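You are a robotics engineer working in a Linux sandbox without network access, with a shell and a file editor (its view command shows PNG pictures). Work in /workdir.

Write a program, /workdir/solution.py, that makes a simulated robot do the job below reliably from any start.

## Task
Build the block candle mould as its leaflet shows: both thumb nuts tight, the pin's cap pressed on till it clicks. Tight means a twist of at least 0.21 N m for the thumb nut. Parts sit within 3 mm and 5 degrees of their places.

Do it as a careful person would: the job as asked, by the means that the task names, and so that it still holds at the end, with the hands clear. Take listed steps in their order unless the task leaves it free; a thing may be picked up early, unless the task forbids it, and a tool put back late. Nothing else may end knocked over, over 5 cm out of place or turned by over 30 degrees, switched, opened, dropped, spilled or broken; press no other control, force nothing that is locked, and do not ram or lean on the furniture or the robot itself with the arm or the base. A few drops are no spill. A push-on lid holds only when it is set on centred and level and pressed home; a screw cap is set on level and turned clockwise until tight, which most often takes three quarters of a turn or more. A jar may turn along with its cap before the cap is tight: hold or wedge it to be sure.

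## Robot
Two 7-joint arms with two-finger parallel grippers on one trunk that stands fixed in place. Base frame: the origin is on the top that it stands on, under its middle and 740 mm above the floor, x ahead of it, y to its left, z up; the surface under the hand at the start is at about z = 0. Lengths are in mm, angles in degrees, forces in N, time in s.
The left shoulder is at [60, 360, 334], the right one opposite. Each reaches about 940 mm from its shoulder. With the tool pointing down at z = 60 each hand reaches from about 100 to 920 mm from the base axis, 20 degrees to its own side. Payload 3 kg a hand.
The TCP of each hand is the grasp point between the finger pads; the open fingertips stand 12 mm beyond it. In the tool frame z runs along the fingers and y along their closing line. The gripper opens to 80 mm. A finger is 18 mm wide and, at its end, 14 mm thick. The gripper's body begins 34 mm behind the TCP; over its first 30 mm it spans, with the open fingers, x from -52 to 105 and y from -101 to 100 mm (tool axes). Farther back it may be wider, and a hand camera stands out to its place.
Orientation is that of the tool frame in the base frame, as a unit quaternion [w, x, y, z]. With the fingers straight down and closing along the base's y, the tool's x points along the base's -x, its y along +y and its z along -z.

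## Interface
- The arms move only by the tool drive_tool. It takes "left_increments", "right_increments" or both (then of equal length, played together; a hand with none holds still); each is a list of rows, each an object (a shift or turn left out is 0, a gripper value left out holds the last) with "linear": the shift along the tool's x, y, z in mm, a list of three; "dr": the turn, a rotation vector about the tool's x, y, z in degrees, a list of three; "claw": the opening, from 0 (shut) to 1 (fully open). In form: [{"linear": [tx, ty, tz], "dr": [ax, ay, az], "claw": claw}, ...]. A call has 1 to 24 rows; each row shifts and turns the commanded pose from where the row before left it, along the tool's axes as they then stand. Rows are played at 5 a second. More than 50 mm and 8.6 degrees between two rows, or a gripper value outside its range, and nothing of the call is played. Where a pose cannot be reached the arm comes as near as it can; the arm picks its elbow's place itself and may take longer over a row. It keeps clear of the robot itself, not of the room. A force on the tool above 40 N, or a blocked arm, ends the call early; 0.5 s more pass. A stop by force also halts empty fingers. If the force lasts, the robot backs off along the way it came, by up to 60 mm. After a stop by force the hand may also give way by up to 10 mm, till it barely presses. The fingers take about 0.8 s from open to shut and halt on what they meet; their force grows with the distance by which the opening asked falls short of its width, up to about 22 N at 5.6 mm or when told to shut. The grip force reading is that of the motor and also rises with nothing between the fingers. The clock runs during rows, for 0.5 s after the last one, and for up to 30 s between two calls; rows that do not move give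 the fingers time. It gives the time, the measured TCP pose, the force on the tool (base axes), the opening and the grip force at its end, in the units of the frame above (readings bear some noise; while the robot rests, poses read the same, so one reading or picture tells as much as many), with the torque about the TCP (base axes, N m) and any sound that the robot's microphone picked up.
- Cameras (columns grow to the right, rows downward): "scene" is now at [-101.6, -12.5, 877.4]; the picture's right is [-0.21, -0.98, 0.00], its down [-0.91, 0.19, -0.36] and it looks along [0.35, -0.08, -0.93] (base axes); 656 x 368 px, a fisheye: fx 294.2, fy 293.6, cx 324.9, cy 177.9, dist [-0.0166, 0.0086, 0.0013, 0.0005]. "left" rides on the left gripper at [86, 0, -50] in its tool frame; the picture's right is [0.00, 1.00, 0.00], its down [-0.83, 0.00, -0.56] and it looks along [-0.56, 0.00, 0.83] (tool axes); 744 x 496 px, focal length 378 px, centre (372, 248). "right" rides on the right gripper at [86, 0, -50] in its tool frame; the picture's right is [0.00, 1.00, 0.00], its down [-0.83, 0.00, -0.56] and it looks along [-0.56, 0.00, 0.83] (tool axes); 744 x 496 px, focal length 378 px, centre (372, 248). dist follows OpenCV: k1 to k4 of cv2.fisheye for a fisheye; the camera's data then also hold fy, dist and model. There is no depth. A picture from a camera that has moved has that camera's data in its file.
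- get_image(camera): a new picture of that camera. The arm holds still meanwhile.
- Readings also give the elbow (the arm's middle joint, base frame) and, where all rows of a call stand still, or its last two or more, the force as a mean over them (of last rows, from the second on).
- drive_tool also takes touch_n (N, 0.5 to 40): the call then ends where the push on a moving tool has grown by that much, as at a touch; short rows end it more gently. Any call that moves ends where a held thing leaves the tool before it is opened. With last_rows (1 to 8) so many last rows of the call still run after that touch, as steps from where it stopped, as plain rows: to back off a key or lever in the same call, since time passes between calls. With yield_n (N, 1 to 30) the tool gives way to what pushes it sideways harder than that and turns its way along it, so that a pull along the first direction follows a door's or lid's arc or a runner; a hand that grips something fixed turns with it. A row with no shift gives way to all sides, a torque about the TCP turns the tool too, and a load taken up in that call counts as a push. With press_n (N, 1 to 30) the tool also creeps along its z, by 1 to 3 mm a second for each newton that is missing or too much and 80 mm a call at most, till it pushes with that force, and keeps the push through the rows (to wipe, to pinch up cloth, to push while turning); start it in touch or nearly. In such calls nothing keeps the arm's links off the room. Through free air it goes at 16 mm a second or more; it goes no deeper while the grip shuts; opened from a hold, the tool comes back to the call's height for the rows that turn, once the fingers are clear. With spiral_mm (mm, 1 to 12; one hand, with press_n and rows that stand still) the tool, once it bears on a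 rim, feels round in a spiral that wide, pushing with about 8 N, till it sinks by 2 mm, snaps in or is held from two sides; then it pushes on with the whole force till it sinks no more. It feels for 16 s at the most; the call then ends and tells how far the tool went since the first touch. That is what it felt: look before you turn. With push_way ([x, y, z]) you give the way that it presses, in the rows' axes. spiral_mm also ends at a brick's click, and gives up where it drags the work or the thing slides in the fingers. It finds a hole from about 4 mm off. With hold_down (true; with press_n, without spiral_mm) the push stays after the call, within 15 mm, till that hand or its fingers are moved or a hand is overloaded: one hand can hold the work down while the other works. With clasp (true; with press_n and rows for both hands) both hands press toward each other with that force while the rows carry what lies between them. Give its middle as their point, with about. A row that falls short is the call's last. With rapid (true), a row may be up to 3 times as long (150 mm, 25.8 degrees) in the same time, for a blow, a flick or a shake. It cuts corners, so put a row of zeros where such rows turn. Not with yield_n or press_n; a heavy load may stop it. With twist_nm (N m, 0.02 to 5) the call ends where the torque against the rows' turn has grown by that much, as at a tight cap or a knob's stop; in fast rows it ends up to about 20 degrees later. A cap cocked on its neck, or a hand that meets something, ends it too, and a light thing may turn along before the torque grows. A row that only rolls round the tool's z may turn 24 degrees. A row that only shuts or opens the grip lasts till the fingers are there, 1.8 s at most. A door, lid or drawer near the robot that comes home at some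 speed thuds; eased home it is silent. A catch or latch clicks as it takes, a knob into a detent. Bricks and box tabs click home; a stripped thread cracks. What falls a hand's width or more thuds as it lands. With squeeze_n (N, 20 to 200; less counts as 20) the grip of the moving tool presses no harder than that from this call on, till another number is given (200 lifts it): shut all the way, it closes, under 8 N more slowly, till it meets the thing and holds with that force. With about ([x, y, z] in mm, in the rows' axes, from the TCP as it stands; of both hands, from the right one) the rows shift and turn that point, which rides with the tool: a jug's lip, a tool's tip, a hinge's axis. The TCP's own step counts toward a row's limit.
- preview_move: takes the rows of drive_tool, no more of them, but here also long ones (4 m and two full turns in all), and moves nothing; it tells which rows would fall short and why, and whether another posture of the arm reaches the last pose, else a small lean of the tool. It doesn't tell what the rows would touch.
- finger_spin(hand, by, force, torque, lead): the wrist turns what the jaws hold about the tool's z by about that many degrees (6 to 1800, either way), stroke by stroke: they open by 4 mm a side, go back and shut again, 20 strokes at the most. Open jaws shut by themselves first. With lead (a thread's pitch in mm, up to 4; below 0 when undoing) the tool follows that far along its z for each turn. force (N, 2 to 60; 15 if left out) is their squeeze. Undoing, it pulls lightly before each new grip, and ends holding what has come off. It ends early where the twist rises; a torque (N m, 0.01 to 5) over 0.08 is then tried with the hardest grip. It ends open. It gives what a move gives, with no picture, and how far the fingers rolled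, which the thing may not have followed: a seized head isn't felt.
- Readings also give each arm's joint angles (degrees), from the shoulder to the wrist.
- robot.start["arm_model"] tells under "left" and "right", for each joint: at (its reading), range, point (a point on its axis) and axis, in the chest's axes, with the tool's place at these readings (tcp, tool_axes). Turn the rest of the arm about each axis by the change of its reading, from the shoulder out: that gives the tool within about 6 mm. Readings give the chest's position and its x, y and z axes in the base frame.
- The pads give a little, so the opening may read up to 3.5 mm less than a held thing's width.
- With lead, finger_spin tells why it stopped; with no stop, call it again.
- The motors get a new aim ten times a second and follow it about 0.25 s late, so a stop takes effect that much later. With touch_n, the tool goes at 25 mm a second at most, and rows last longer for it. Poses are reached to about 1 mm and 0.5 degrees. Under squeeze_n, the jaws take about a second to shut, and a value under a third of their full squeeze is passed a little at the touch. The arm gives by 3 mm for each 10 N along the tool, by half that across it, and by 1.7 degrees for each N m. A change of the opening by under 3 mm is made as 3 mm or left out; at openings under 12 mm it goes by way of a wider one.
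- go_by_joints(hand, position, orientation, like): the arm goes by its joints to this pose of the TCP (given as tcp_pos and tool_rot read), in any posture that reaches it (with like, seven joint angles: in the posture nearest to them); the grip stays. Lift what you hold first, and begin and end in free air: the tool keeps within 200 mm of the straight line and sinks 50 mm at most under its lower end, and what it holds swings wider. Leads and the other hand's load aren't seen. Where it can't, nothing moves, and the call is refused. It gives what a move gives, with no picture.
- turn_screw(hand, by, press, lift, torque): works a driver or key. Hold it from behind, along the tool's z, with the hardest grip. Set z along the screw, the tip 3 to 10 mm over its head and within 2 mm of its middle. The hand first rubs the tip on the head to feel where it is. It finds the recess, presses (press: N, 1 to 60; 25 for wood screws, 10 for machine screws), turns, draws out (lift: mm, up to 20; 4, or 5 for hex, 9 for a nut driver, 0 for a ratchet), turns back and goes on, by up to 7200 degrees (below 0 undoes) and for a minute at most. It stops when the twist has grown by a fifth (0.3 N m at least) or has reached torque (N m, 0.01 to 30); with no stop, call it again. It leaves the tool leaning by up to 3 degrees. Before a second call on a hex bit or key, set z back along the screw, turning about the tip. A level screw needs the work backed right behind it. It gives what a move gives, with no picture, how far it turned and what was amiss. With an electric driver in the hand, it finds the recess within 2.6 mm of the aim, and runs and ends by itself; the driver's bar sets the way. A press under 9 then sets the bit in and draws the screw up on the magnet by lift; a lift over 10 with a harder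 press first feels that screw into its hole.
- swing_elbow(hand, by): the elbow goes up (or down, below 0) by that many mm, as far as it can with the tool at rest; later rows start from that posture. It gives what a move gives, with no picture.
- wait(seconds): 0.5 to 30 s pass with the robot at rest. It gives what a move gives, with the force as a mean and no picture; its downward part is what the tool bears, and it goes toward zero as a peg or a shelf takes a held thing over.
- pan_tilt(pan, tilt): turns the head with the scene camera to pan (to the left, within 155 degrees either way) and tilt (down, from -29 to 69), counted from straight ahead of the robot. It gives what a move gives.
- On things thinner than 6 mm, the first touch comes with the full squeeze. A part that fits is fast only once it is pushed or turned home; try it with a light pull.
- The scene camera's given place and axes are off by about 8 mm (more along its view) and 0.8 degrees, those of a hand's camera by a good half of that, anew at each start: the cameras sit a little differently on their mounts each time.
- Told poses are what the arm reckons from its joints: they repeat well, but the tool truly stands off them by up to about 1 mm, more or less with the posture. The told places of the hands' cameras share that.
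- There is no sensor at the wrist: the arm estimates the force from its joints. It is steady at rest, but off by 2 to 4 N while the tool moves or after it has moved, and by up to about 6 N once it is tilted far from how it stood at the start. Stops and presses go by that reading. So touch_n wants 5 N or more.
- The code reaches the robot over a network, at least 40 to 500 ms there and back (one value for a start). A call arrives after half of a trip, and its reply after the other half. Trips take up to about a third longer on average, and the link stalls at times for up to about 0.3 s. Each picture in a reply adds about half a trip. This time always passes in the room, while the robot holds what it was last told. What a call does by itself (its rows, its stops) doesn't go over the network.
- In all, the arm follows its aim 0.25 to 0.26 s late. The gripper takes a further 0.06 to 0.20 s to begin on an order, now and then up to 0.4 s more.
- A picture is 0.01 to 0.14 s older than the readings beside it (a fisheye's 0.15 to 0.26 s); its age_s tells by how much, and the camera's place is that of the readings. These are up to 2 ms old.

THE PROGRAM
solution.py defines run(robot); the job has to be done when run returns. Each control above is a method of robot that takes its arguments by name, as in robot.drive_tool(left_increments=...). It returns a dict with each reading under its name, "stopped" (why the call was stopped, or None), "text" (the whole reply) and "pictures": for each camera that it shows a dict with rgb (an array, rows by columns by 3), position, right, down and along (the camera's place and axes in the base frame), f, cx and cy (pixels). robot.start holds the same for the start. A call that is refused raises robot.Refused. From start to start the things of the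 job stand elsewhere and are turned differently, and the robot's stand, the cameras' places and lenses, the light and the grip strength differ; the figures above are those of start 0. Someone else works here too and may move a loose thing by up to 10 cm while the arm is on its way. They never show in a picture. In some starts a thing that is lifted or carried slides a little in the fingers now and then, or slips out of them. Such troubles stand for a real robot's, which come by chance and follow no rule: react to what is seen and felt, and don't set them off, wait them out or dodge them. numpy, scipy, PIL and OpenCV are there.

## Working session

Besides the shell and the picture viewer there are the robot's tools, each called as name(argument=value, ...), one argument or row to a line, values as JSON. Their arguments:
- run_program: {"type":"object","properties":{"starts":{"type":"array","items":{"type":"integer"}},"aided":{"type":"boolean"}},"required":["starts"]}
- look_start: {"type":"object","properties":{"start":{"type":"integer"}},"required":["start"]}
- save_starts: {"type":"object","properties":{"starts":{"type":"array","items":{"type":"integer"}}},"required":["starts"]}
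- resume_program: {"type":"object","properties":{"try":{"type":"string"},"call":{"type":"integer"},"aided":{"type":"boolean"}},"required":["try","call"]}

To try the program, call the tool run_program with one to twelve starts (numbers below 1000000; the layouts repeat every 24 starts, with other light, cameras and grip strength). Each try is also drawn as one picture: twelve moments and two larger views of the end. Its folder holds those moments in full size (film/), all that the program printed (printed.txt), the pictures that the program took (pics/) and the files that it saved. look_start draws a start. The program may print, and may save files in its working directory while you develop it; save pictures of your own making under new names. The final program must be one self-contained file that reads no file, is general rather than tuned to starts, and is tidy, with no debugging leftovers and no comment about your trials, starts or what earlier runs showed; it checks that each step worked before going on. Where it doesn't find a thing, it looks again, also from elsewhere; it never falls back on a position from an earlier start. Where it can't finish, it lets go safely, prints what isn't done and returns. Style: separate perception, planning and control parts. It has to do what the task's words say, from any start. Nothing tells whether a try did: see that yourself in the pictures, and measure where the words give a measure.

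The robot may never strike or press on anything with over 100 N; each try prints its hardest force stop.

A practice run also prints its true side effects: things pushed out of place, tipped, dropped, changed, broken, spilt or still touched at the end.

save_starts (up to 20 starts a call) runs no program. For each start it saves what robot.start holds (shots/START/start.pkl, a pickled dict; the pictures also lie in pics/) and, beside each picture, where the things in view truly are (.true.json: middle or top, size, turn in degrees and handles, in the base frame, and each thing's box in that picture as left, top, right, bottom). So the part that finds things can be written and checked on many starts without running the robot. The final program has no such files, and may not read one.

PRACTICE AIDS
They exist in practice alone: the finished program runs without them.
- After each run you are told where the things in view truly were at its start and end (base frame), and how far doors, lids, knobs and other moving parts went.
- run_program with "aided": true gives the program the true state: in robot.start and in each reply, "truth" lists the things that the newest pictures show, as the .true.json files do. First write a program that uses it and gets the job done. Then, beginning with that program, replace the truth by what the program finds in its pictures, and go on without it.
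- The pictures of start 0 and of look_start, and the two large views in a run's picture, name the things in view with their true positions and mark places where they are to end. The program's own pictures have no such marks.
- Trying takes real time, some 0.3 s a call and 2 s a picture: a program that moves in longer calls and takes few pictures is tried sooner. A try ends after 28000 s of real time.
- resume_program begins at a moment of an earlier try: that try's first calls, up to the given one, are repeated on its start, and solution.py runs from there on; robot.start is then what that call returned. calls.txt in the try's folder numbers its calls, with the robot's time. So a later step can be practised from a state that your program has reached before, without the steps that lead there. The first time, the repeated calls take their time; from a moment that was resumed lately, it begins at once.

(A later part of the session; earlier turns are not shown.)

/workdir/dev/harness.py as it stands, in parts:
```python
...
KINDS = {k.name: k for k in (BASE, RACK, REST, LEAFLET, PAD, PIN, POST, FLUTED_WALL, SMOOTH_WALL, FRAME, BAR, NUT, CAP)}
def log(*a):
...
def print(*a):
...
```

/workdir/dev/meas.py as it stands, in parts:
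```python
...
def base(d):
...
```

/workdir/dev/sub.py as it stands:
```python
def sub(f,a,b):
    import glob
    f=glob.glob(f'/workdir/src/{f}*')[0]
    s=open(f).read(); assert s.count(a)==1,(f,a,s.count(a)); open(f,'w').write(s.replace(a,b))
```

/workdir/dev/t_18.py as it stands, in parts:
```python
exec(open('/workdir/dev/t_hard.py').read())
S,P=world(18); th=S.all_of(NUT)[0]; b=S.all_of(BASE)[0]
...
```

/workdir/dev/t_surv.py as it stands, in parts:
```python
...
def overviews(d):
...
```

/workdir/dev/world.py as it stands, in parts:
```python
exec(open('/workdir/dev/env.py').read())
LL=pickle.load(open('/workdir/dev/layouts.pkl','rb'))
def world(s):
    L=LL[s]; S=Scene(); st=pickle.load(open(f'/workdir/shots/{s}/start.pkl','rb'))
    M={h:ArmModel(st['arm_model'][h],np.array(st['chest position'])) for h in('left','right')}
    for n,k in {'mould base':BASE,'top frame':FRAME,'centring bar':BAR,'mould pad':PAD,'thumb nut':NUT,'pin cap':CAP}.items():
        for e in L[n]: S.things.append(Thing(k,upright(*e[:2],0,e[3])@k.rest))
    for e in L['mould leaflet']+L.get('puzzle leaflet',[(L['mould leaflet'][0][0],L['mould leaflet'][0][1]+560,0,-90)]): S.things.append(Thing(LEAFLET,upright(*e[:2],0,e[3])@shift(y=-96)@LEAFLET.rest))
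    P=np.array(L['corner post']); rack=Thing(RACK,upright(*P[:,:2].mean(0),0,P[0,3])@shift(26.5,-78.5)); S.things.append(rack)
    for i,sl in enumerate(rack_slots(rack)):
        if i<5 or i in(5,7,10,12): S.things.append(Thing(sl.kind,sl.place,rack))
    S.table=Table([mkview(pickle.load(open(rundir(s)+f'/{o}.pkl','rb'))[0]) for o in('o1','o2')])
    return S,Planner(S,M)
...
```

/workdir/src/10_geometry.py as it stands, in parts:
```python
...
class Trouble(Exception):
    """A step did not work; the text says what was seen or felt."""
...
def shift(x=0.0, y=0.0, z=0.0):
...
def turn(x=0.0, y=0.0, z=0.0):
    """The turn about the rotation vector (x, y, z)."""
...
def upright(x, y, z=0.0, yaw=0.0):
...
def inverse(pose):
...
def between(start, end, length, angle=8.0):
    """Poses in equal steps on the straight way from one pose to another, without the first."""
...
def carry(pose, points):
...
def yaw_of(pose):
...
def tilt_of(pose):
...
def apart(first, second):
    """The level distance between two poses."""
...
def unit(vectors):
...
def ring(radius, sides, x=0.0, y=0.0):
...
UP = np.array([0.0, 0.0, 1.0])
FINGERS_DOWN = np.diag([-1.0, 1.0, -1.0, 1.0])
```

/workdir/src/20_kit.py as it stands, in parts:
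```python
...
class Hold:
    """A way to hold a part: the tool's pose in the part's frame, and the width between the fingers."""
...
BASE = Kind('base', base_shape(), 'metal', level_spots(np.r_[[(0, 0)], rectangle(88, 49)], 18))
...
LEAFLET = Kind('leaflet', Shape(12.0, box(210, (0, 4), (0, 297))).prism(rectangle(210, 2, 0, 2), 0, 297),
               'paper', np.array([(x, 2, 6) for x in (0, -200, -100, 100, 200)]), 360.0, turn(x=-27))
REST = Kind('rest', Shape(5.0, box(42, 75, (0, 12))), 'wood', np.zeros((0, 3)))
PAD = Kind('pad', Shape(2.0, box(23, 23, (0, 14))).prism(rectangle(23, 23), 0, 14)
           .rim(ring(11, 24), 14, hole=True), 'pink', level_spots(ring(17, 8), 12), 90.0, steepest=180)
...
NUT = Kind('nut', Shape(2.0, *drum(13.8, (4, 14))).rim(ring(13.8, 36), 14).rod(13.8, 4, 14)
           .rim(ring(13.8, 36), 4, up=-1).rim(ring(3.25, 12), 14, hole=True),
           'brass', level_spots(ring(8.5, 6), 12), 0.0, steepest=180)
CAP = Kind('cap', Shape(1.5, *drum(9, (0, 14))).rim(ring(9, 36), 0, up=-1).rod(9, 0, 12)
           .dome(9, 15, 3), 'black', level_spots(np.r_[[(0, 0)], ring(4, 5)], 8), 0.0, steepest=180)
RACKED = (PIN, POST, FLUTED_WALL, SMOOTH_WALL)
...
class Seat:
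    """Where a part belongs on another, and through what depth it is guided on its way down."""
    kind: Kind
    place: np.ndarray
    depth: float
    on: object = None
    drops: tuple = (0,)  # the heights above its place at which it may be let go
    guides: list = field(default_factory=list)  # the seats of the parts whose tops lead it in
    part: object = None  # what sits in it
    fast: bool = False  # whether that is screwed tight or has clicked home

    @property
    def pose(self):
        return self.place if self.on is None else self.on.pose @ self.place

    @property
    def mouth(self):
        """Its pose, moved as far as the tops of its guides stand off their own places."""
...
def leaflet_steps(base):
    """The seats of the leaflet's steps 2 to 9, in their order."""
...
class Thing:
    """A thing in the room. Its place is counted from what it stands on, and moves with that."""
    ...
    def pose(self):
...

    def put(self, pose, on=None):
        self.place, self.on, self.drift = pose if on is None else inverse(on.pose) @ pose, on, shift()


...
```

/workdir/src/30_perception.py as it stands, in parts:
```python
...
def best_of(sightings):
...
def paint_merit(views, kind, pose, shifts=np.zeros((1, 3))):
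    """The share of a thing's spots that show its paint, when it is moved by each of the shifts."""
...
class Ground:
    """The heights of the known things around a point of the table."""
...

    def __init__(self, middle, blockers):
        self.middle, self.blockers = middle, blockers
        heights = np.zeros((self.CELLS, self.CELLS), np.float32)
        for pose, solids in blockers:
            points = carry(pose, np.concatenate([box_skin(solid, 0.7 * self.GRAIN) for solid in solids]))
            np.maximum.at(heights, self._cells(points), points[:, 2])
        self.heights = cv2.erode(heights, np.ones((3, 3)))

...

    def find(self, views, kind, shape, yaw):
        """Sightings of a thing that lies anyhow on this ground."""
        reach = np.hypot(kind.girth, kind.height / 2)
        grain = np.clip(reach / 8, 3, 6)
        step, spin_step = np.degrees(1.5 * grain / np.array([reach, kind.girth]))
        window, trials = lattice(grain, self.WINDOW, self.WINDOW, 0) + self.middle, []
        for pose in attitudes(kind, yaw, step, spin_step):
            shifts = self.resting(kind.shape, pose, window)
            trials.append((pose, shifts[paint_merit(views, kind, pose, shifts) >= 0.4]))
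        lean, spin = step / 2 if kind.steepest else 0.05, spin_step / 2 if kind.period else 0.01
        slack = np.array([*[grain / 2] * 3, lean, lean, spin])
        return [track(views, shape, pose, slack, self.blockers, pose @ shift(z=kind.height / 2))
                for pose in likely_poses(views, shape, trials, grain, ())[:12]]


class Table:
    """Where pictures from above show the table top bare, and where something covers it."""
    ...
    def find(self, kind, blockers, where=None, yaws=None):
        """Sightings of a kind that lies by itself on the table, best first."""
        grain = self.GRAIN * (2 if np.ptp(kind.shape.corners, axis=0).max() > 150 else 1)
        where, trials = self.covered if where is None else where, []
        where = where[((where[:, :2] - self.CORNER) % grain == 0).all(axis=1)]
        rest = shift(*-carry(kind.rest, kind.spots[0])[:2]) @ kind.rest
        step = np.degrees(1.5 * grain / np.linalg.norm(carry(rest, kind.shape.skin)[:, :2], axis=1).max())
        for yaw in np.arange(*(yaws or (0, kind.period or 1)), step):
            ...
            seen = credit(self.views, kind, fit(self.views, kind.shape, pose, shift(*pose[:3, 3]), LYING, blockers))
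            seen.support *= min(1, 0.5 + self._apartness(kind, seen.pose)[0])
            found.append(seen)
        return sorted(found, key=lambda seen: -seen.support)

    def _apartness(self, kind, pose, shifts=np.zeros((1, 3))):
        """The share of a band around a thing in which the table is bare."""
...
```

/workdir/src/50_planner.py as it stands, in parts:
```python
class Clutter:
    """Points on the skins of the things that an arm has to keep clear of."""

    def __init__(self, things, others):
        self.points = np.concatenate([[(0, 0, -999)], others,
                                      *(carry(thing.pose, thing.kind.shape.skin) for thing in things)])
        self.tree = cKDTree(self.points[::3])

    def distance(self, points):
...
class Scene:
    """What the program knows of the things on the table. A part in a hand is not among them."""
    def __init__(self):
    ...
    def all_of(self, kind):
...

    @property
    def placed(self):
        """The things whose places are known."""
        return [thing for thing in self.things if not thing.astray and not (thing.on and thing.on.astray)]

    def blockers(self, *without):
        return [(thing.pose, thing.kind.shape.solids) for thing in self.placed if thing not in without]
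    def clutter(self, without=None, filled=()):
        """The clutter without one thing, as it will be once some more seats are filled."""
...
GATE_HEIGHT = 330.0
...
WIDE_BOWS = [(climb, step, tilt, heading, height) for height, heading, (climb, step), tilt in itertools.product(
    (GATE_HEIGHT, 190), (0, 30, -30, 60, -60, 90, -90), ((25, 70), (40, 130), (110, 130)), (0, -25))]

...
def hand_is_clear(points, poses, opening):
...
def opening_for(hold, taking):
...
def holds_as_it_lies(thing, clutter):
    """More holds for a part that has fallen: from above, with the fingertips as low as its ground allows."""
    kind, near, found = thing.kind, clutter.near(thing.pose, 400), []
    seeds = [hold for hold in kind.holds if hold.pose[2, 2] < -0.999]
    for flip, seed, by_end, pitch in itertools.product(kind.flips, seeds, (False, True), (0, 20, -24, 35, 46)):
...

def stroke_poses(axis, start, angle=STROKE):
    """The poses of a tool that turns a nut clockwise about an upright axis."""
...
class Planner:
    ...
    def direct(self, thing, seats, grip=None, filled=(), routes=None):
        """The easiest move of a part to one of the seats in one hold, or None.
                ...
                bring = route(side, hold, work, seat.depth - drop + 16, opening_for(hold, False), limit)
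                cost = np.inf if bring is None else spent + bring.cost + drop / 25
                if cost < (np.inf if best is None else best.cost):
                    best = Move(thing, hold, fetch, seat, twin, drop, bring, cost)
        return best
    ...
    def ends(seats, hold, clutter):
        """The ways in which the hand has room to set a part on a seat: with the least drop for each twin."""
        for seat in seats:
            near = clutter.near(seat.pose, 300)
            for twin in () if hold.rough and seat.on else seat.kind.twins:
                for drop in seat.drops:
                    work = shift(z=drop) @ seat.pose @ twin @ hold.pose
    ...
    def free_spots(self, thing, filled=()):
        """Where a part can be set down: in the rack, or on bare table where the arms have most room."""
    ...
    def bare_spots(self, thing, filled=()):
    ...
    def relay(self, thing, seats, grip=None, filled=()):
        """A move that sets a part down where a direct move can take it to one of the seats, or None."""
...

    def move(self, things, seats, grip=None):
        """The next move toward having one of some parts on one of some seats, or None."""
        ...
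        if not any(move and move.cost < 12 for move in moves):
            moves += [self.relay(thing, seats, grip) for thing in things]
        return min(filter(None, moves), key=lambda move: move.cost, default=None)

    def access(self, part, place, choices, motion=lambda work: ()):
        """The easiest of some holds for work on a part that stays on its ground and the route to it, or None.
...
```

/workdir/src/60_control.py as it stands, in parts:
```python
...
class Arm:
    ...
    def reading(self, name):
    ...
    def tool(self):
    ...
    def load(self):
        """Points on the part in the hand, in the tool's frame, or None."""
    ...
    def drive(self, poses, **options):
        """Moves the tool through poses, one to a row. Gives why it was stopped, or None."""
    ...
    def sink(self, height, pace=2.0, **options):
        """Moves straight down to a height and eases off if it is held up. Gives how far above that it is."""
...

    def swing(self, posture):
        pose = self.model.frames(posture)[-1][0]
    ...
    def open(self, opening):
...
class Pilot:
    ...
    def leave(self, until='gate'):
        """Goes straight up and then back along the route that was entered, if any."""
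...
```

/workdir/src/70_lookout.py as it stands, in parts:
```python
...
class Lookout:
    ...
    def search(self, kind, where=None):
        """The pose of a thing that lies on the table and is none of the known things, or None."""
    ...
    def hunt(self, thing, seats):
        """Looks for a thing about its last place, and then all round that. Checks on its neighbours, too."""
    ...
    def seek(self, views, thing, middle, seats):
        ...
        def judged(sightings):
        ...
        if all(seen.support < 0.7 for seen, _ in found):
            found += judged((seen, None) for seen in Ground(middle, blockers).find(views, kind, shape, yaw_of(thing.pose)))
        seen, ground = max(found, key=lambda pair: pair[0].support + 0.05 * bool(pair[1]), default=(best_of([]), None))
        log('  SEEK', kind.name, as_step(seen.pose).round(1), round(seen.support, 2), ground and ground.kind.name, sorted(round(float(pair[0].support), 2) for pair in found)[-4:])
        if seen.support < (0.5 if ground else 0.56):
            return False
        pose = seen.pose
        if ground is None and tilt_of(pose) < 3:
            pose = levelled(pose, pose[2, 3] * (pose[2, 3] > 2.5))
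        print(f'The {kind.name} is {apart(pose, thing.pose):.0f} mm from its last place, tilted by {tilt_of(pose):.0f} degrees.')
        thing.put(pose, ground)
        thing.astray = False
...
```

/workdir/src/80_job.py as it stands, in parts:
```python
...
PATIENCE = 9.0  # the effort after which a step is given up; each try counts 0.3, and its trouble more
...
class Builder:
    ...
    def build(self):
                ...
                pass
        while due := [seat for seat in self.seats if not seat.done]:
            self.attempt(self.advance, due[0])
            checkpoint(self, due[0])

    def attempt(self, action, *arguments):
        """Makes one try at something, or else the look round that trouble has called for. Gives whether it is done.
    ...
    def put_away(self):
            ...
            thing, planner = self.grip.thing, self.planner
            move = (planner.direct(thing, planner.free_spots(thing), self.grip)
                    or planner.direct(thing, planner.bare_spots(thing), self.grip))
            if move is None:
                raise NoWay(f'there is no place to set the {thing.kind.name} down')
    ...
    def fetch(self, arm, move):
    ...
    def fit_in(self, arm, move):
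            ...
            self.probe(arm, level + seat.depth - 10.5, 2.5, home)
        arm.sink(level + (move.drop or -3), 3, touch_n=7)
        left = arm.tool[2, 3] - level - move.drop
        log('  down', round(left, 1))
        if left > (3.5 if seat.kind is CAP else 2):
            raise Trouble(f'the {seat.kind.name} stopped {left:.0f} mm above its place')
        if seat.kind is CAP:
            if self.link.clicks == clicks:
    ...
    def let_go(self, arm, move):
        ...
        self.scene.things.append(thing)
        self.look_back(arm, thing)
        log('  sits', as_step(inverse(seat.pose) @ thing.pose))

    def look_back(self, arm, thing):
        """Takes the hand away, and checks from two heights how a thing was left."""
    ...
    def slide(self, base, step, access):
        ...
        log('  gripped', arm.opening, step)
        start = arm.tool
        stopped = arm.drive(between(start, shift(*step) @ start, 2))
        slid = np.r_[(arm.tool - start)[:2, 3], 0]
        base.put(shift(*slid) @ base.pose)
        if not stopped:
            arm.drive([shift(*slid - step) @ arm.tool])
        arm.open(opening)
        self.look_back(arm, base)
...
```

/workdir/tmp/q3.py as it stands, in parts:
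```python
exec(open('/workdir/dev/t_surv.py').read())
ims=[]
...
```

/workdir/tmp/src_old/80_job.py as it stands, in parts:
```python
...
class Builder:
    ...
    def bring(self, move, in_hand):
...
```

```bash
cd /workdir; cat dev/t_surv.py; grep -h "^search cap" runs/03[3-8]*/log.txt; grep -h "^search" runs/03[3-8]*/log.txt | awk '{k=$2; v=$NF; if (!(k in m) || v<m[k]) m[k]=v} END {for (k in m) print k, m[k]}'
```

```text
"""t_surv.py run_dirs : repeats the survey's searches on the first two pictures of a run"""
exec(open('/workdir/dev/ev.py').read())
import re
def overviews(d):
    cp=pickle.load(open(d+'/cp_survey.pkl','rb')); mount=cp['arms']['right'][0]; s0=cp['start']
    told=inverse(tool_pose(s0,'right'))@camera_pose(s0['pictures']['right']); V=[]
    L=open(d+'/log.txt').read().split('\n'); idx=[i for i,l in enumerate(L) if re.match(r'\d+ image',l)][:2]
    for f,i in zip(sorted(glob.glob(d+'/pics/*_right.png'))[-999:],idx):
        pass
    E=events(d); f=E[0]['views'][0][1]
    J=[json.load(open(x)) for x in sorted(glob.glob(d+'/pics/*_right.json')) if 'true' not in x]
    J=[j for j in J if abs(j['position'][2]-600)<25][:2]
    for j,i in zip(J,idx):
        n=int(L[i].split()[0]); j['rgb']=cv2.imread(f'{d}/v{n}.png')[:,:,::-1]
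        V.append(View(j,camera_pose(j)@inverse(told),mount,80))
    return cp,V
if sys.argv[0].endswith('t_surv.py'):
  for d in sys.argv[1:]:
    cp,V=overviews(rd(d)); T=Table(V); S=Scene(); S.things=[Thing(KINDS[n],p) for n,p,_ in cp['things']]
    for t,(_,_,on) in zip(S.things,cp['things']): t.on=None if on is None else S.things[on]
    for k in (PAD,NUT,CAP):
        F=T.find(k,S.blockers(*[t for t in S.things if t.kind in (PAD,NUT,CAP,REST,LEAFLET)]))
        print(d[-8:],k.name,[(*s.pose[:2,3].round().astype(int).tolist(),round(float(s.support),2),s.points) for s in F[:4]])
search cap [429.  -66.6  -0.    0.   -0.   -0. ] 0.91
search cap [ 224.5 -551.     0.    -0.     0.    -0. ] 1.0
search cap [466.7 -97.1  -0.3   0.   -0.    0. ] 1.0
search cap [ 197.3 -205.5   -0.2    0.     0.     0. ] 1.0
search cap [ 230.2 -212.1   -0.2   -0.     0.     0. ] 0.91
search cap [205.1 249.3  -0.    0.    0.    0. ] 0.62
search cap [ 414.3 -165.4    0.1   -0.    -0.     0. ] 1.0
search cap [ 130.2 -564.8    0.1   -0.    -0.    -0. ] 0.76
search cap [401.4 428.4  -0.   -0.   -0.    0. ] 0.72
search cap [  91.  -209.5   -0.1    0.     0.     0. ] 1.0
search cap [256.1  47.3  -0.3  -0.    0.   -0. ] 0.61
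search cap [ 253.5 -536.8    0.1   -0.     0.     0. ] 0.71
search cap [227.4 379.6  -0.1   0.   -0.    0. ] 0.6
search cap [ 123.4 -668.    -0.1   -0.     0.     0. ] 0.88
search cap [410.3 -28.    0.    0.   -0.   -0. ] 0.75
search cap [ 131.3 -565.1    0.3   -0.     0.    -0. ] 0.87
search cap [ 253.2 -536.1    0.2   -0.     0.     0. ] 1.0
search cap [431.2 -67.5  -0.1   0.   -0.    0. ] 0.9
search cap [ 230.7 -210.6   -0.2   -0.     0.     0. ] 0.72
search cap [ 414.6 -166.3   -0.2   -0.    -0.     0. ] 0.91
search cap [ 250.4 -425.7   -0.    -0.    -0.    -0. ] 0.65
search cap [ 239.  -553.    -0.1   -0.    -0.    -0. ] 0.91
search cap [235.   21.1   0.    0.   -0.    0. ] 0.53
search cap [439.4 -68.6  -0.    0.   -0.    0. ] 0.76
search cap [ 312.2 -481.4   -0.3   -0.     0.    -0. ] 0.74
cap 0.53
nut 0.56
pad 0.72
frame 0.69
rack 0.72
bar 0.59
```

```bash
cd /workdir; cat > dev/t_surv2.py <<'E'
exec(open('/workdir/dev/t_surv.py').read())
LL=pickle.load(open('/workdir/dev/layouts.pkl','rb'))
for d in sys.argv[1:]:
    s=int(d.split('start')[1])%24
    try: cp,V=overviews(d)
    except Exception as e: print(d,'skip',repr(e)[:50]); continue
    T=Table(V); S=Scene(); S.things=[Thing(KINDS[n],p) for n,p,_ in cp['things']]
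    for t,(_,_,on) in zip(S.things,cp['things']): t.on=None if on is None else S.things[on]
    row=f'{d[-11:]} L{s:2d} '
    for k,n in ((PAD,'mould pad'),(NUT,'thumb nut'),(CAP,'pin cap')):
        F=T.find(k,S.blockers(*[t for t in S.things if t.kind in (PAD,NUT,CAP,REST,LEAFLET)]))
        tr=np.array(LL[s][n])[:,:2]
        f=lambda x:f'{x.support:.2f}/a{T._apartness(k,x.pose)[0]:.2f}/p{paint_merit(V,k,x.pose)[0]:.2f}'
        good=[x for x in F if np.linalg.norm(tr-x.pose[:2,3],axis=1).min()<8]; bad=[x for x in F if np.linalg.norm(tr-x.pose[:2,3],axis=1).min()>20]
        row+=f'| {k.name} '+' '.join(map(f,good[:len(tr)]))+' X '+(f(bad[0])+str(bad[0].pose[:2,3].round().astype(int)) if bad else '')
    print(row,flush=True)
E
(OMP_NUM_THREADS=1 python3 dev/t_surv2.py runs/03[3-4]_* > tmp/a.txt 2>&1 &) ; OMP_NUM_THREADS=1 python3 dev/t_surv2.py runs/03[7-8]_* ; sleep 5; cat tmp/a.txt
```

```text
037_start28 L 4 | pad 0.92/a1.00/p1.00 X 0.32/a0.44/p0.41[ 325 -626]| nut 0.94/a1.00/p1.00 0.82/a1.00/p0.75 X 0.46/a0.56/p0.67[335 334]| cap 0.88/a1.00/p0.75 X 0.64/a0.38/p0.67[312 416]
037_start31 L 7 | pad 0.94/a1.00/p1.00 X 0.31/a0.75/p0.50[191 338]| nut 0.89/a1.00/p1.00 0.87/a1.00/p1.00 X 0.40/a0.62/p0.75[260 336]| cap 0.75/a1.00/p1.00 X 0.66/a0.50/p1.00[ 383 -405]
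037_start34 L10 | pad 0.89/a1.00/p1.00 X 0.38/a0.75/p0.69[317 421]| nut 0.86/a1.00/p1.00 0.84/a0.94/p0.75 X 0.47/a0.56/p0.67[323 323]| cap 0.90/a1.00/p1.00 X 0.87/a0.81/p1.00[ 294 -572]
037_start44 L20 | pad 0.93/a0.94/p1.00 X 0.41/a0.31/p0.47[529 239]| nut 0.86/a1.00/p1.00 0.86/a1.00/p1.00 X 0.54/a0.50/p0.67[332 335]| cap 1.00/a1.00/p1.00 X 0.51/a0.62/p0.83[254  49]
038_start48 L 0 | pad 1.00/a1.00/p1.00 X 0.40/a0.75/p0.62[239 298]| nut 0.91/a1.00/p1.00 0.84/a1.00/p1.00 X 0.37/a0.62/p0.42[327 286]| cap 0.91/a1.00/p1.00 X 0.51/a0.62/p0.67[ 303 -274]
038_start50 L 2 | pad 0.86/a1.00/p1.00 X 0.35/a0.75/p0.50[238 350]| nut 0.94/a1.00/p1.00 0.92/a1.00/p1.00 X 0.29/a0.50/p0.67[323 335]| cap 0.72/a1.00/p1.00 X 0.63/a0.50/p0.75[241 328]
038_start56 L 8 | pad 0.99/a1.00/p1.00 X 0.32/a0.81/p0.38[184 348]| nut 0.94/a1.00/p1.00 0.86/a1.00/p1.00 X 0.45/a0.69/p0.58[278 325]| cap 1.00/a1.00/p1.00 X 0.70/a0.62/p0.58[204 248]
038_start57 L 9 | pad 0.86/a1.00/p1.00 X 0.23/a0.25/p0.47[540 282]| nut 0.82/a1.00/p1.00 0.80/a1.00/p1.00 X 0.41/a0.50/p0.58[403 358]| cap 0.63/a1.00/p1.00 X 0.55/a0.50/p0.75[242 328]
038_start60 L12 | pad 0.95/a1.00/p1.00 X 0.53/a0.38/p0.47[532 235]| nut 0.96/a1.00/p1.00 0.95/a1.00/p1.00 X 0.47/a0.56/p0.75[326 426]| cap 0.92/a1.00/p1.00 X 0.66/a0.62/p1.00[235 123]
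038_start63 L15 | pad 0.98/a0.88/p1.00 X 0.33/a0.31/p0.44[533 290]| nut 0.85/a1.00/p0.75 0.77/a1.00/p0.62 X 0.46/a0.50/p0.75[332 337]| cap 0.54/a1.00/p0.75 X 0.51/a0.56/p1.00[234  21]
038_start66 L18 | pad 0.90/a1.00/p1.00 X 0.29/a0.88/p0.44[236 357]| nut 0.97/a1.00/p1.00 0.97/a1.00/p1.00 X 0.39/a0.50/p0.67[412 357]| cap 0.78/a1.00/p1.00 X 0.67/a0.81/p1.00[ 424 -264]
038_start69 L21 | pad 0.98/a1.00/p1.00 X 0.37/a0.75/p0.62[317 427]| nut 0.89/a1.00/p1.00 0.79/a1.00/p0.75 X 0.43/a0.69/p0.67[317 327]| cap 0.82/a1.00/p1.00 X 0.61/a0.62/p1.00[257  57]
033_start24 L 0 | pad 1.00/a1.00/p1.00 X 0.33/a0.88/p0.69[234 307]| nut 0.88/a1.00/p1.00 0.86/a1.00/p1.00 X 0.31/a0.62/p0.75[265 362]| cap 0.95/a1.00/p1.00 X 0.63/a0.50/p0.75[239 276]
033_start25 L 1 | pad 0.97/a0.88/p1.00 X 0.53/a0.75/p0.75[315 437]| nut 0.92/a1.00/p1.00 0.92/a1.00/p1.00 X 0.52/a0.50/p0.75[336 334]| cap 1.00/a1.00/p1.00 X 0.72/a0.56/p0.75[332 418]
033_start27 L 3 | pad 1.00/a1.00/p1.00 X 0.34/a0.75/p0.38[236 350]| nut 0.99/a1.00/p1.00 0.98/a1.00/p1.00 X 0.38/a0.62/p0.58[323 327]| cap 1.00/a1.00/p1.00 X 0.61/a0.44/p0.75[253 343]
033_start29 L 5 | pad 0.97/a1.00/p1.00 X 0.45/a0.50/p0.41[535 206]| nut 0.94/a1.00/p1.00 0.93/a1.00/p1.00 X 0.39/a0.50/p0.33[418 252]| cap 1.00/a1.00/p1.00 X 0.47/a0.62/p0.67[310 145]
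034_start26 L 2 | pad 0.90/a1.00/p1.00 X 0.26/a0.50/p0.38[ 322 -386]| nut 0.94/a1.00/p1.00 0.93/a1.00/p1.00 X 0.41/a0.62/p0.67[311 334]| cap 0.82/a1.00/p1.00 X 0.56/a0.62/p0.67[ 302 -270]
034_start31 L 7 | pad 0.86/a1.00/p1.00 X 0.31/a0.88/p0.69[186 360]| nut 0.84/a1.00/p1.00 0.84/a1.00/p1.00 X 0.34/a0.56/p0.67[262 336]| cap 0.59/a1.00/p1.00 X 0.60/a0.62/p0.50[205 249]
034_start32 L 8 | pad 0.99/a1.00/p1.00 X 0.29/a0.38/p0.50[ -51 -284]| nut 0.96/a1.00/p1.00 0.93/a1.00/p1.00 X 0.37/a0.62/p0.50[257 336]| cap 1.00/a1.00/p1.00 X 0.87/a0.81/p1.00[ 373 -268]
034_start34 L10 | pad 0.70/a1.00/p1.00 X 0.33/a0.94/p0.62[240  49]| nut 0.83/a1.00/p0.75 0.81/a1.00/p1.00 X 0.47/a0.62/p0.75[328 325]| cap 0.78/a1.00/p1.00 X 0.60/a0.62/p1.00[238  20]
034_start36 L12 | pad 0.74/a1.00/p1.00 X 0.39/a0.31/p0.50[ 607 -687]| nut 0.62/a1.00/p1.00 0.57/a1.00/p1.00 X 0.52/a0.56/p0.75[332 424]| cap 0.71/a1.00/p1.00 X 0.72/a0.56/p0.75[401 429]
034_start37 L13 | pad 0.98/a1.00/p1.00 X 0.44/a0.62/p0.69[173 401]| nut 0.97/a1.00/p1.00 0.96/a1.00/p1.00 X 0.47/a0.62/p0.50[344 384]| cap 1.00/a1.00/p1.00 X 0.60/a0.50/p0.75[202 394]
034_start44 L20 | pad 0.77/a0.94/p1.00 X 0.41/a0.75/p0.75[310 432]| nut 0.83/a0.94/p0.75 0.69/a1.00/p1.00 X 0.53/a0.56/p0.67[330 334]| cap  X 0.63/a0.69/p0.92[255  47]
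034_start46 L22 | pad 0.80/a1.00/p1.00 X 0.30/a0.75/p0.44[240 400]| nut 0.81/a1.00/p1.00 0.77/a1.00/p1.00 X 0.41/a0.62/p0.67[313 385]| cap 0.56/a1.00/p1.00 X 0.57/a0.56/p0.67[226 380]
```

```bash
cd /workdir; cp -r src tmp/src_bak_ctx; cat > tmp/e1.py <<'E'
exec(open('/workdir/dev/sub.py').read())
# bows all round
sub('50','''    (GATE_HEIGHT, 190), (0, 30, -30, 60, -60, 90, -90), ((25, 70), (40, 130), (110, 130)), (0, -25))]''',
'''    (GATE_HEIGHT, 190), sorted(range(-150, 181, 30), key=abs), ((25, 70), (130, 60), (40, 130), (110, 130)), (0, -25))]''')
# tipping over
sub('20','''    part: object = None  # what sits in it
''','''    tilt: float = None  # for a spot on the table where a fallen part is tipped over: the tilt that it is to end at
    part: object = None  # what sits in it
''')
sub('50','''    kind, near, found = thing.kind, clutter.near(thing.pose, 400), []
    seeds =''','''    kind, near = thing.kind, clutter.near(thing.pose, 400)
    found = [Hold(shift(z=kind.height) @ turn(x=180) @ hold.pose, hold.width, hold.cost, True)
             for hold in kind.holds if hold.rough and tilt_of(thing.pose) > 170]
    seeds =''')
sub('50','''def stroke_poses(''','''def tipped(kind, hold, tilt):
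    """How a hand can set a part on the table so near to a tilt that it falls that way: one pose, or none."""
    leeway, drop = (14, 0.5) if tilt else (32, 5)
    poses = [FINGERS_DOWN @ turn(y=pitch) @ inverse(hold.pose) for pitch in range(-40, 71, 2)]
    for pose in sorted(poses, key=lambda pose: abs(tilt_of(pose) - tilt)):
        if abs(tilt_of(pose) - tilt) > leeway:
            break
        for height in (0, drop):
            low = shift(*-carry(pose, [0, 0, kind.height / 2])[:2], height - carry(pose, kind.shape.skin)[:, 2].min())
            if hand_is_clear(np.zeros((0, 3)), [low @ pose @ hold.pose], opening_for(hold, False)):
                return [low @ pose]
    return []


def stroke_poses(''')
sub('50','''        for seat in seats:
            near = clutter.near(seat.pose, 300)
            for twin in () if hold.rough and seat.on else seat.kind.twins:
''','''        twins = None
        for seat in seats:
            near = clutter.near(seat.pose, 300)
            if twins is None:
                twins = seat.kind.twins if seat.tilt is None else tipped(seat.kind, hold, seat.tilt)
            for twin in () if hold.rough and seat.on else twins:
''')
sub('50','''            moves += [self.relay(thing, seats, grip) for thing in things]
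''','''            moves += [self.relay(thing, seats, grip) for thing in things]
        if not any(moves):
            moves += [self.tip_over(thing, grip) for thing in things if thing.fallen and thing.kind.steepest == 180]
''')
sub('50','''    def move(self, things, seats, grip=None):''','''    def tip_over(self, thing, grip=None):
        """A move that turns a fallen part from its head onto its side, or from there upright, or None."""
        spots = {tuple(spot.pose[:3, 3]) for spot in self.bare_spots(thing)}
        seats = [Seat(thing.kind, upright(*spot, yaw), 0, tilt=90 * (tilt_of(thing.pose) > 120))
                 for spot in spots for yaw in range(0, 360, 45)]
        return self.direct(thing, seats, grip)

    def move(self, things, seats, grip=None):''')
E
python3 tmp/e1.py
cat > dev/t_flip.py <<'E'
exec(open('/workdir/dev/t_hard.py').read())
def settle(kind,pose,goal):
    ax=unit(np.cross(UP,pose[:3,2])); R=turn(*(ax*(goal-tilt_of(pose))))
    p=shift(*pose[:3,3])@R@shift(*-pose[:3,3])@pose
    return shift(z=-carry(p,kind.shape.skin)[:,2].min())@p
s=int(sys.argv[1]); kind=KINDS[sys.argv[2]]; S,P=world(s); base=S.all_of(BASE)[0]; steps=leaflet_steps(base)
seat=[x for x in steps if x.kind is kind][-1]
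for x in steps[:steps.index(seat)]:
    t=[t for t in S.all_of(x.kind) if t.on is not base][-1]; t.place,t.on=x.place,base
th=[t for t in S.all_of(kind) if t.on is None][0]
at=th.pose if len(sys.argv)<4 else upright(float(sys.argv[3]),float(sys.argv[4]))
th.put(at@shift(z=kind.height)@turn(x=180))
for k in range(4):
    t=time.time(); m=P.move([th],[seat])
    if not m: print('NONE',time.time()-t); break
    pose=m.seat.pose@m.twin
    print(kind.name,'from',th.pose[:3,3].round(),'tilt',round(tilt_of(th.pose)),'->',pose[:3,3].round(1),'tilt',round(tilt_of(pose)),'cost',round(m.cost,1),m.bring.side,
          'pitch',[round(np.degrees(np.arcsin(r.work[2,0]))) for r in (m.fetch,m.bring)],'tcp z',m.fetch.work[2,3].round(1),m.bring.work[2,3].round(1),'hold',m.hold.pose[:3,3].round(1),round(time.time()-t),flush=True)
    if m.seat is seat: break
    th.put(settle(kind,pose,m.seat.tilt) if m.seat.tilt else upright(*pose[:2,3],0,20))
E
(OMP_NUM_THREADS=1 python3 dev/t_flip.py 2 nut 172.6 -91.3 > tmp/a.txt 2>&1; OMP_NUM_THREADS=1 python3 dev/t_flip.py 2 cap >> tmp/a.txt 2>&1) & OMP_NUM_THREADS=1 python3 dev/t_flip.py 2 pad; wait; cat tmp/a.txt
```

```text
pad from [ 167. -217.   14.] tilt 180 -> [144.9 -24.9  25.6] tilt 100 cost 2.9 left pitch [-24, 56] tcp z 16.9 26.1 hold [ 0.   0.  -2.9] 99
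pad from [145. -25.  23.] tilt 90 -> [201.5 -58.5  12.1] tilt 18 cost 1.3 right pitch [-24, 48] tcp z 23.0 19.4 hold [0.  0.  7.7] 79
pad from [202. -58.   0.] tilt 0 -> [ 385. -112.   17.] tilt 0 cost 3.3 right pitch [30, 30] tcp z 20.4 37.4 hold [15.   0.  20.4] 1
nut from [173. -91.  14.] tilt 180 -> [ 366.8 -440.    16.4] tilt 102 cost 5.9 right pitch [-24, 54] tcp z 16.6 23.9 hold [ 5.   5.  -2.6] 253
nut from [ 367. -440.   14.] tilt 90 -> [383.6 -34.  131.5] tilt 0 cost 0.6 right pitch [0, 90] tcp z 13.8 139.2 hold [-0.  -0.   7.7] 0
cap from [ 231. -212.   14.] tilt 180 -> [ 366.8 -440.    12.1] tilt 104 cost 7.4 right pitch [-24, 52] tcp z 16.6 23.5 hold [  4.2 -10.3  -2.6] 244
cap from [ 367. -440.    9.] tilt 90 -> [ 385. -112.  136.] tilt 0 cost 2.5 right pitch [-24, 66] tcp z 15.6 143.7 hold [ 2.5 -6.1  7.7] 5
```

```bash
cd /workdir; cat > tmp/e2.py <<'E'
exec(open('/workdir/dev/sub.py').read())
sub('50','''            moves += [self.relay(thing, seats, grip) for thing in things]
        if not any(moves):
            moves += [self.tip_over(thing, grip) for thing in things if thing.fallen and thing.kind.steepest == 180]
''','''            moves += [self.tip_over(thing, grip) if thing.overturned else self.relay(thing, seats, grip)
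                      for thing in things]
''')
sub('50','''spent + bring.cost + drop / 25
''','''spent + bring.cost + drop / 25
                cost += 0 if seat.tilt is None else abs(tilt_of(twin) - seat.tilt) / 5
''')
sub('20','''    def put(self, pose, on=None):''','''    @property
    def overturned(self):
        """Whether it is a low part that lies on its side or on its head."""
        return self.kind.steepest == 180 and tilt_of(self.pose) > 45

    def put(self, pose, on=None):''')
sub('80','''            move = (planner.direct(thing, planner.free_spots(thing), self.grip)
                    or planner.direct(thing, planner.bare_spots(thing), self.grip))
''','''            move = (planner.direct(thing, planner.free_spots(thing), self.grip)
                    or planner.direct(thing, planner.bare_spots(thing), self.grip) or planner.tip_over(thing, self.grip))
''')
sub('80','''        self.look_back(arm, thing)
        log('  sits',''','''        if seat.tilt is not None:  # it comes to rest by itself
            thing.astray = True
            self.pilot.leave()
            return self.lookout.hunt(thing, self.seats)
        self.look_back(arm, thing)
        log('  sits',''')
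# second push
sub('80','''        arm.sink(level + (move.drop or -3), 3, touch_n=7)
        left = arm.tool[2, 3] - level - move.drop
        log('  down', round(left, 1))
        if left > (3.5 if seat.kind is CAP else 2):
            raise Trouble(f'the {seat.kind.name} stopped {left:.0f} mm above its place')
''','''        for force in (7, 12):
            arm.sink(level + (move.drop or -3), 3, touch_n=force)
            left = arm.tool[2, 3] - level - move.drop
            log('  down', round(left, 1))
            if left <= (3.5 if seat.kind is CAP else 2):
                break
        else:
            raise Trouble(f'the {seat.kind.name} stopped {left:.0f} mm above its place')
''')
# haul
sub('60','''    def swing(self, posture):''','''    def haul(self, step):
        """Drags what the hand holds through a level step, rising so as not to bear down on it. Gives how far it went."""
        start, aim, idle = self.tool, self.tool[:3, 3], self.reading('wrist_force')[2]
        for _ in range(16):
            left = (step - (self.tool - start)[:3, 3]) * [1, 1, 0]
            if left @ unit(step) < 3:
                break
            move = 5 * unit(left) + UP * np.clip((self.reading('wrist_force')[2] - idle) / 5, -1, 1.5)
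            stopped = self.drive(between(self.tool, shift(*move) @ self.tool, 2))
            aim = self.tool[:3, 3] if stopped else aim + move
        self.drive([shift(*self.tool[:3, 3] - aim) @ self.tool])
        return (self.tool - start)[:3, 3] * [1, 1, 0]

    def swing(self, posture):''')
sub('80','''        start = arm.tool
        stopped = arm.drive(between(start, shift(*step) @ start, 2))
        slid = np.r_[(arm.tool - start)[:2, 3], 0]
        base.put(shift(*slid) @ base.pose)
        if not stopped:
            arm.drive([shift(*slid - step) @ arm.tool])
''','''        base.put(shift(*arm.haul(step)) @ base.pose)
''')
# survey
sub('30','''            seen.support *= min(1, 0.5 + self._apartness(kind, seen.pose)[0])
''','''            alone = self._apartness(kind, seen.pose)[0]
            seen.support *= min(1, 0.5 + alone) if kind.girth > 40 else min(1, 0.06 + alone) ** 2
''')
E
python3 tmp/e2.py; grep -n "def search" -A10 src/70*; grep -n "def hunt" -A16 src/70*
```

```text
103:    def search(self, kind, where=None):
104-        """The pose of a thing that lies on the table and is none of the known things, or None."""
105-        others = self.scene.all_of(kind)
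106-        seen = best_of(seen for seen in self.scene.table.find(kind, self.scene.blockers(), where)
107-                       if all(apart(seen.pose, other.pose) > 20 for other in others))
108-        log('search', kind.name, as_step(seen.pose).round(1), round(seen.support, 2))
109-        return levelled(seen.pose, kind.rest[2, 3]) if seen.support > 0.45 else None
110-
111-    def discover(self, kind):
112-        pose = self.search(kind)
113-        if pose is not None:
185:    def hunt(self, thing, seats):
186-        """Looks for a thing about its last place, and then all round that. Checks on its neighbours, too."""
187-        for offset in np.r_[[(0, 0)], ring(190, 6)]:
188-            middle = np.r_[np.clip(thing.middle[:2] + offset, [130, -680], [480, 280]), 0]
189-            views = list(itertools.islice(self.views_around(self.pilot.arms['right'], middle), 4))
190-            if len(views) > 1 and self.seek(views, thing, middle, seats):
191-                for other in self.scene.placed:
192-                    if other.on and apart(other.pose, thing.pose) < 150 and self.follow(views, other) is False:
193-                        other.astray = True
194-                        self.seek(views, other, np.r_[other.middle[:2], 0], seats)
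195-                        other.astray = False
196-                return
197-        raise Impasse(f'no picture shows the {thing.kind.name} any more')
198-
199-    def seek(self, views, thing, middle, seats):
200-        """Finds a thing in some pictures: at its last place, in a seat or slot, or lying anyhow near a point."""
201-        scene, kind, blockers = self.scene, thing.kind, self.scene.blockers()
```

```bash
cd /workdir; cat > tmp/e3.py <<'E'
exec(open('/workdir/dev/sub.py').read())
sub('70','''    def search(self, kind, where=None):
        """The pose of a thing that lies on the table and is none of the known things, or None."""
        others = self.scene.all_of(kind)
        seen = best_of(seen for seen in self.scene.table.find(kind, self.scene.blockers(), where)
                       if all(apart(seen.pose, other.pose) > 20 for other in others))
''','''    def search(self, kind):
        """The pose of a thing that lies on the table clear of the known things, or None."""
        known, berth = Clutter(self.scene.placed), min(kind.shape.corners[:, :2].max() + 8, 25)
        seen = best_of(seen for seen in self.scene.table.find(kind, self.scene.blockers())
                       if known.distance(seen.pose[:3, 3] + 10 * UP) > berth)
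''')
sub('50','''    def __init__(self, things, others):
        self.points = np.concatenate([[(0, 0, -999)], others,
''','''    def __init__(self, things, *others):
        self.points = np.concatenate([[(0, 0, -999)], *others,
''')
sub('70','''    def hunt(self, thing, seats):
        """Looks for a thing about its last place, and then all round that. Checks on its neighbours, too."""
        for offset in np.r_[[(0, 0)], ring(190, 6)]:
            middle = np.r_[np.clip(thing.middle[:2] + offset, [130, -680], [480, 280]), 0]
''','''    def likely_places(self, thing):
        """A thing's last place, a place where the pictures from above show its like, and places all round."""
        yield thing.middle[:2]
        pose = None if thing.kind in RACKED else self.search(thing.kind)
        if pose is not None:
            yield pose[:2, 3]
        yield from thing.middle[:2] + ring(190, 6)

    def hunt(self, thing, seats):
        """Looks for a thing from near by, at one place after another. Checks on its neighbours, too."""
        for place in self.likely_places(thing):
            middle = np.r_[np.clip(place, [130, -680], [480, 280]), 0]
''')
sub('70','''            found += judged((seen, None) for seen in Ground(middle, blockers).find(views, kind, shape, yaw_of(thing.pose)))
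''','''            ground = Ground(middle, scene.blockers(*scene.all_of(LEAFLET)))
            found += judged((seen, None) for seen in ground.find(views, kind, shape, yaw_of(thing.pose), blockers))
''')
sub('70','''        seen, ground = max(found,''','''        seen, on = max(found,''')
sub('70','''round(seen.support, 2), ground and ground.kind.name,''','''round(seen.support, 2), on and on.kind.name,''')
sub('70','''(0.5 if ground else 0.56)''','''(0.5 if on else 0.56)''')
sub('70','''        if ground is None and tilt_of(pose) < 3:''','''        if on is None and tilt_of(pose) < 3:''')
sub('70','''        thing.put(pose, ground)''','''        thing.put(pose, on)''')
sub('30','''    def __init__(self, middle, blockers):
        self.middle, self.blockers = middle, blockers
        heights = np.zeros((self.CELLS, self.CELLS), np.float32)
        for pose, solids in blockers:''','''    def __init__(self, middle, supports):
        self.middle, heights = middle, np.zeros((self.CELLS, self.CELLS), np.float32)
        for pose, solids in supports:''')
sub('30','''    def find(self, views, kind, shape, yaw):''','''    def find(self, views, kind, shape, yaw, blockers):''')
sub('30','''slack, self.blockers, pose @''','''slack, blockers, pose @''')
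sub('80','''        while due := [seat for seat in self.seats if not seat.done]:
''','''        while due := [seat for seat in self.seats if not seat.done and not self.can_wait(seat)]:
''')
sub('80','''    def attempt(self, action, *arguments):''','''    def can_wait(self, seat):
        """Whether a nut has been tried so often that the rest of the job is better done without it."""
        return seat.kind is NUT and self.effort[self.advance, seat] > PATIENCE

    def attempt(self, action, *arguments):''')
E
python3 tmp/e3.py; grep -n "Ground(" dev/*.py; grep -n -B22 "base is not seen" runs/038_start50/log.txt | grep -v "image\|previ" | sed -E 's/ +/ /g' | cut -c1-160;  grep -h "track.* base " runs/03[78]*/log.txt | awk '{print $(NF-1)}' | sort -n | head -30 | tr '\n' ' '
```

```text
1035-540 1157s drive r 6 p [ 284.1 -117.9 41.7] z [0.19 0.08] F [1.6 2.1 1.4] M [-0.08 0.2 -0.02] w 43.4 
1037- track 391 nut [536, 539, 541] d [ 0.45 -0.84 -0.41 -0. 0. 0. ] z -0.4 sup 0.84 190
1038- track 392 nut [536, 539, 541] d [ 0.5 -0.84 -0.45 -0. 0.02 0. ] z -0.5 sup 0.84 190
1039-542 1161s drive r 8 {'touch_n': 9} p [ 283.9 -117.8 15.8] z [0.19 0.08] F [1.2 1.3 2.3] M [-0.13 0.12 0.01] w 43.4 [ 139 -51 -117 158 -115 45 101] 
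1040-543 1162s drive r 2 p [ 284. -117.9 15.8] z [0.19 0.08] F [1.1 1.7 2.9] M [-0.13 0.07 -0.04] w 26.2 
1041- gripped 26.2
1042-544 1164s drive r 6 p [ 283.7 -117.9 41.5] z [0.19 0.08] F [-0.1 1.2 1.4] M [-0.06 0.05 -0.19] w 26.2 
1043-545 1166s drive r 6 p [265.8 -81.5 82.2] z [ 0.31 -0.15] F [0.8 0.8 0.4] M [-0.04 0.16 -0.04] w 26.2 
1044-546 1170s drive r 14 p [263.7 -82. 329.7] z [ 0.31 -0.15] F [-0.2 0.4 -1.1] M [ 0.09 -0.02 -0.03] w 26.2 [121 -57 -47 151 -54 90 78] 
1046- track 393 nut [547] d [ 0.19 -0.2 0.21 0.05 0.03 -0. ] z 314.3 sup 0.91 46
1047- track 394 nut [547] d [ 0.57 -0.05 0.05 -0.05 0.29 -0.01] z 314.2 sup 0.93 46
1048-548 1175s go_by r 0 p [ 320. -150.6 360.9] z [ 0.07 -0.24] F [ 0.5 0.6 -0.7] M [-0.16 0. -0.05] w 26.2 [ 76 -40 -25 146 -27 82 -49] 
1049-549 1179s go_by r 0 p [ 387.1 -189.9 330.3] z [-0.19 -0.08] F [0.7 1. 1. ] M [-0.12 0.01 -0.14] w 25.9 [ 36 -24 -8 142 -2 74 -174] 
1050-550 1180s drive r 1 p [ 387. -190. 330.2] z [-0.19 -0.08] F [0.7 0.9 0.9] M [-0.12 0.03 -0.14] w 25.9 
1053- track 395 nut [552] d [ 0.22 -0.24 0.21 -0.05 -0.01 -0. ] z 314.2 sup 0.91 45
1054- track 396 nut [552] d [ 0.44 -0.14 0.13 -0.08 0.07 -0. ] z 314.1 sup 0.93 45
1055- track 397 base [552] d [ 0.53 -2.97 -0.76 -0. 0. 0.03] z -0.8 sup 0.51 80
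1056- track 398 base [552] d [ 0.83 -2.05 0.06 -0.01 0.01 1.23] z 0.1 sup 0.56 81
1057:## Trouble: the base is not seen where it should be.
0.0 0.0 0.0 0.0 0.0 0.0 0.0 0.0 0.0 0.0 0.0 0.0 0.0 0.0 0.0 0.0 0.35 0.46 0.51 0.54 0.54 0.56 0.62 0.63 0.64 0.64 0.64 0.64 0.64 0.64 
```

```bash
cd /workdir; cat dev/m_short.py; python3 - <<'E'
import pickle
L=pickle.load(open('dev/layouts.pkl','rb'))
print({s:tuple(int(v) for v in L[s]['mould base'][0][:2]) for s in L})
for s in range(24): print(s,'base',L[s]['mould base'][0],'pad',L[s]['mould pad'][0][:2],'nuts',[n[:2] for n in L[s]['thumb nut']],'cap',L[s]['pin cap'][0][:2])
E
```

```text
def _short(self, gap, twist):
    self.stroke(); return True
Wrench.tighten = _short
_gauge = Lookout.gauge
def _g(self, *a):
    _gauge(self, *a); return 0
Lookout.gauge = _g
def dev_main(b, st):
    b.build()
{0: (145, -137), 1: (382, -413), 2: (385, -112), 3: (359, -105), 4: (322, -411), 5: (320, -207), 6: (367, -115), 7: (260, -130), 8: (279, -117), 9: (401, -111), 10: (364, -397), 11: (319, -158), 12: (387, -308), 13: (191, -74), 14: (304, -81), 15: (326, -393), 16: (309, -168), 17: (295, -106), 18: (255, -106), 19: (349, -123), 20: (308, -413), 21: (349, -392), 22: (178, -53), 23: (329, -36)}
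0 base (145.0, -137.0, 69.0, -6.0) pad (361.0, -83.0) nuts [(325.0, -185.0), (226.0, -461.0)] cap (430.0, -67.0)
1 base (382.0, -413.0, 69.0, -43.0) pad (57.0, -568.0) nuts [(273.0, -584.0), (206.0, -608.0)] cap (226.0, -550.0)
2 base (385.0, -112.0, 69.0, 91.0) pad (167.0, -217.0) nuts [(156.0, -146.0), (284.0, -118.0)] cap (231.0, -212.0)
3 base (359.0, -105.0, 69.0, 82.0) pad (137.0, -207.0) nuts [(263.0, -265.0), (221.0, -59.0)] cap (467.0, -96.0)
4 base (322.0, -411.0, 69.0, -100.0) pad (451.0, -461.0) nuts [(128.0, -591.0), (185.0, -351.0)] cap (123.0, -667.0)
5 base (320.0, -207.0, 69.0, -90.0) pad (131.0, -193.0) nuts [(466.0, -193.0), (112.0, -491.0)] cap (198.0, -206.0)
6 base (367.0, -115.0, 69.0, -3.0) pad (178.0, -76.0) nuts [(239.0, -241.0), (248.0, -346.0)] cap (305.0, -204.0)
7 base (260.0, -130.0, 69.0, 27.0) pad (181.0, -280.0) nuts [(236.0, -363.0), (215.0, -415.0)] cap (410.0, -28.0)
8 base (279.0, -117.0, 69.0, -89.0) pad (111.0, -125.0) nuts [(397.0, -75.0), (158.0, -198.0)] cap (415.0, -166.0)
9 base (401.0, -111.0, 69.0, -107.0) pad (226.0, -301.0) nuts [(203.0, -106.0), (116.0, -229.0)] cap (252.0, -426.0)
10 base (364.0, -397.0, 69.0, -143.0) pad (178.0, -341.0) nuts [(450.0, -581.0), (73.0, -658.0)] cap (133.0, -564.0)
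11 base (319.0, -158.0, 69.0, -88.0) pad (144.0, -197.0) nuts [(207.0, -295.0), (242.0, -384.0)] cap (446.0, -118.0)
12 base (387.0, -308.0, 69.0, 99.0) pad (181.0, -353.0) nuts [(207.0, -232.0), (143.0, -565.0)] cap (241.0, -553.0)
13 base (191.0, -74.0, 69.0, 15.0) pad (352.0, -73.0) nuts [(355.0, -150.0), (202.0, -245.0)] cap (91.0, -209.0)
14 base (304.0, -81.0, 69.0, -91.0) pad (447.0, -27.0) nuts [(47.0, -212.0), (266.0, -307.0)] cap (271.0, -249.0)
15 base (326.0, -393.0, 69.0, -131.0) pad (166.0, -415.0) nuts [(201.0, -658.0), (129.0, -709.0)] cap (136.0, -631.0)
16 base (309.0, -168.0, 69.0, -83.0) pad (227.0, -415.0) nuts [(444.0, -137.0), (137.0, -204.0)] cap (422.0, -219.0)
17 base (295.0, -106.0, 69.0, -95.0) pad (419.0, -54.0) nuts [(51.0, -125.0), (273.0, -413.0)] cap (192.0, -209.0)
18 base (255.0, -106.0, 69.0, 61.0) pad (417.0, -164.0) nuts [(169.0, -251.0), (209.0, -375.0)] cap (440.0, -68.0)
19 base (349.0, -123.0, 69.0, -29.0) pad (164.0, -139.0) nuts [(260.0, -415.0), (185.0, -240.0)] cap (261.0, -289.0)
20 base (308.0, -413.0, 69.0, -169.0) pad (134.0, -567.0) nuts [(472.0, -444.0), (74.0, -685.0)] cap (253.0, -536.0)
21 base (349.0, -392.0, 69.0, -180.0) pad (140.0, -452.0) nuts [(39.0, -569.0), (278.0, -554.0)] cap (313.0, -483.0)
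22 base (178.0, -53.0, 69.0, 126.0) pad (369.0, 9.0) nuts [(217.0, -362.0), (235.0, -201.0)] cap (367.0, -141.0)
23 base (329.0, -36.0, 69.0, -90.0) pad (160.0, 36.0) nuts [(456.0, -176.0), (163.0, -105.0)] cap (230.0, -50.0)
```

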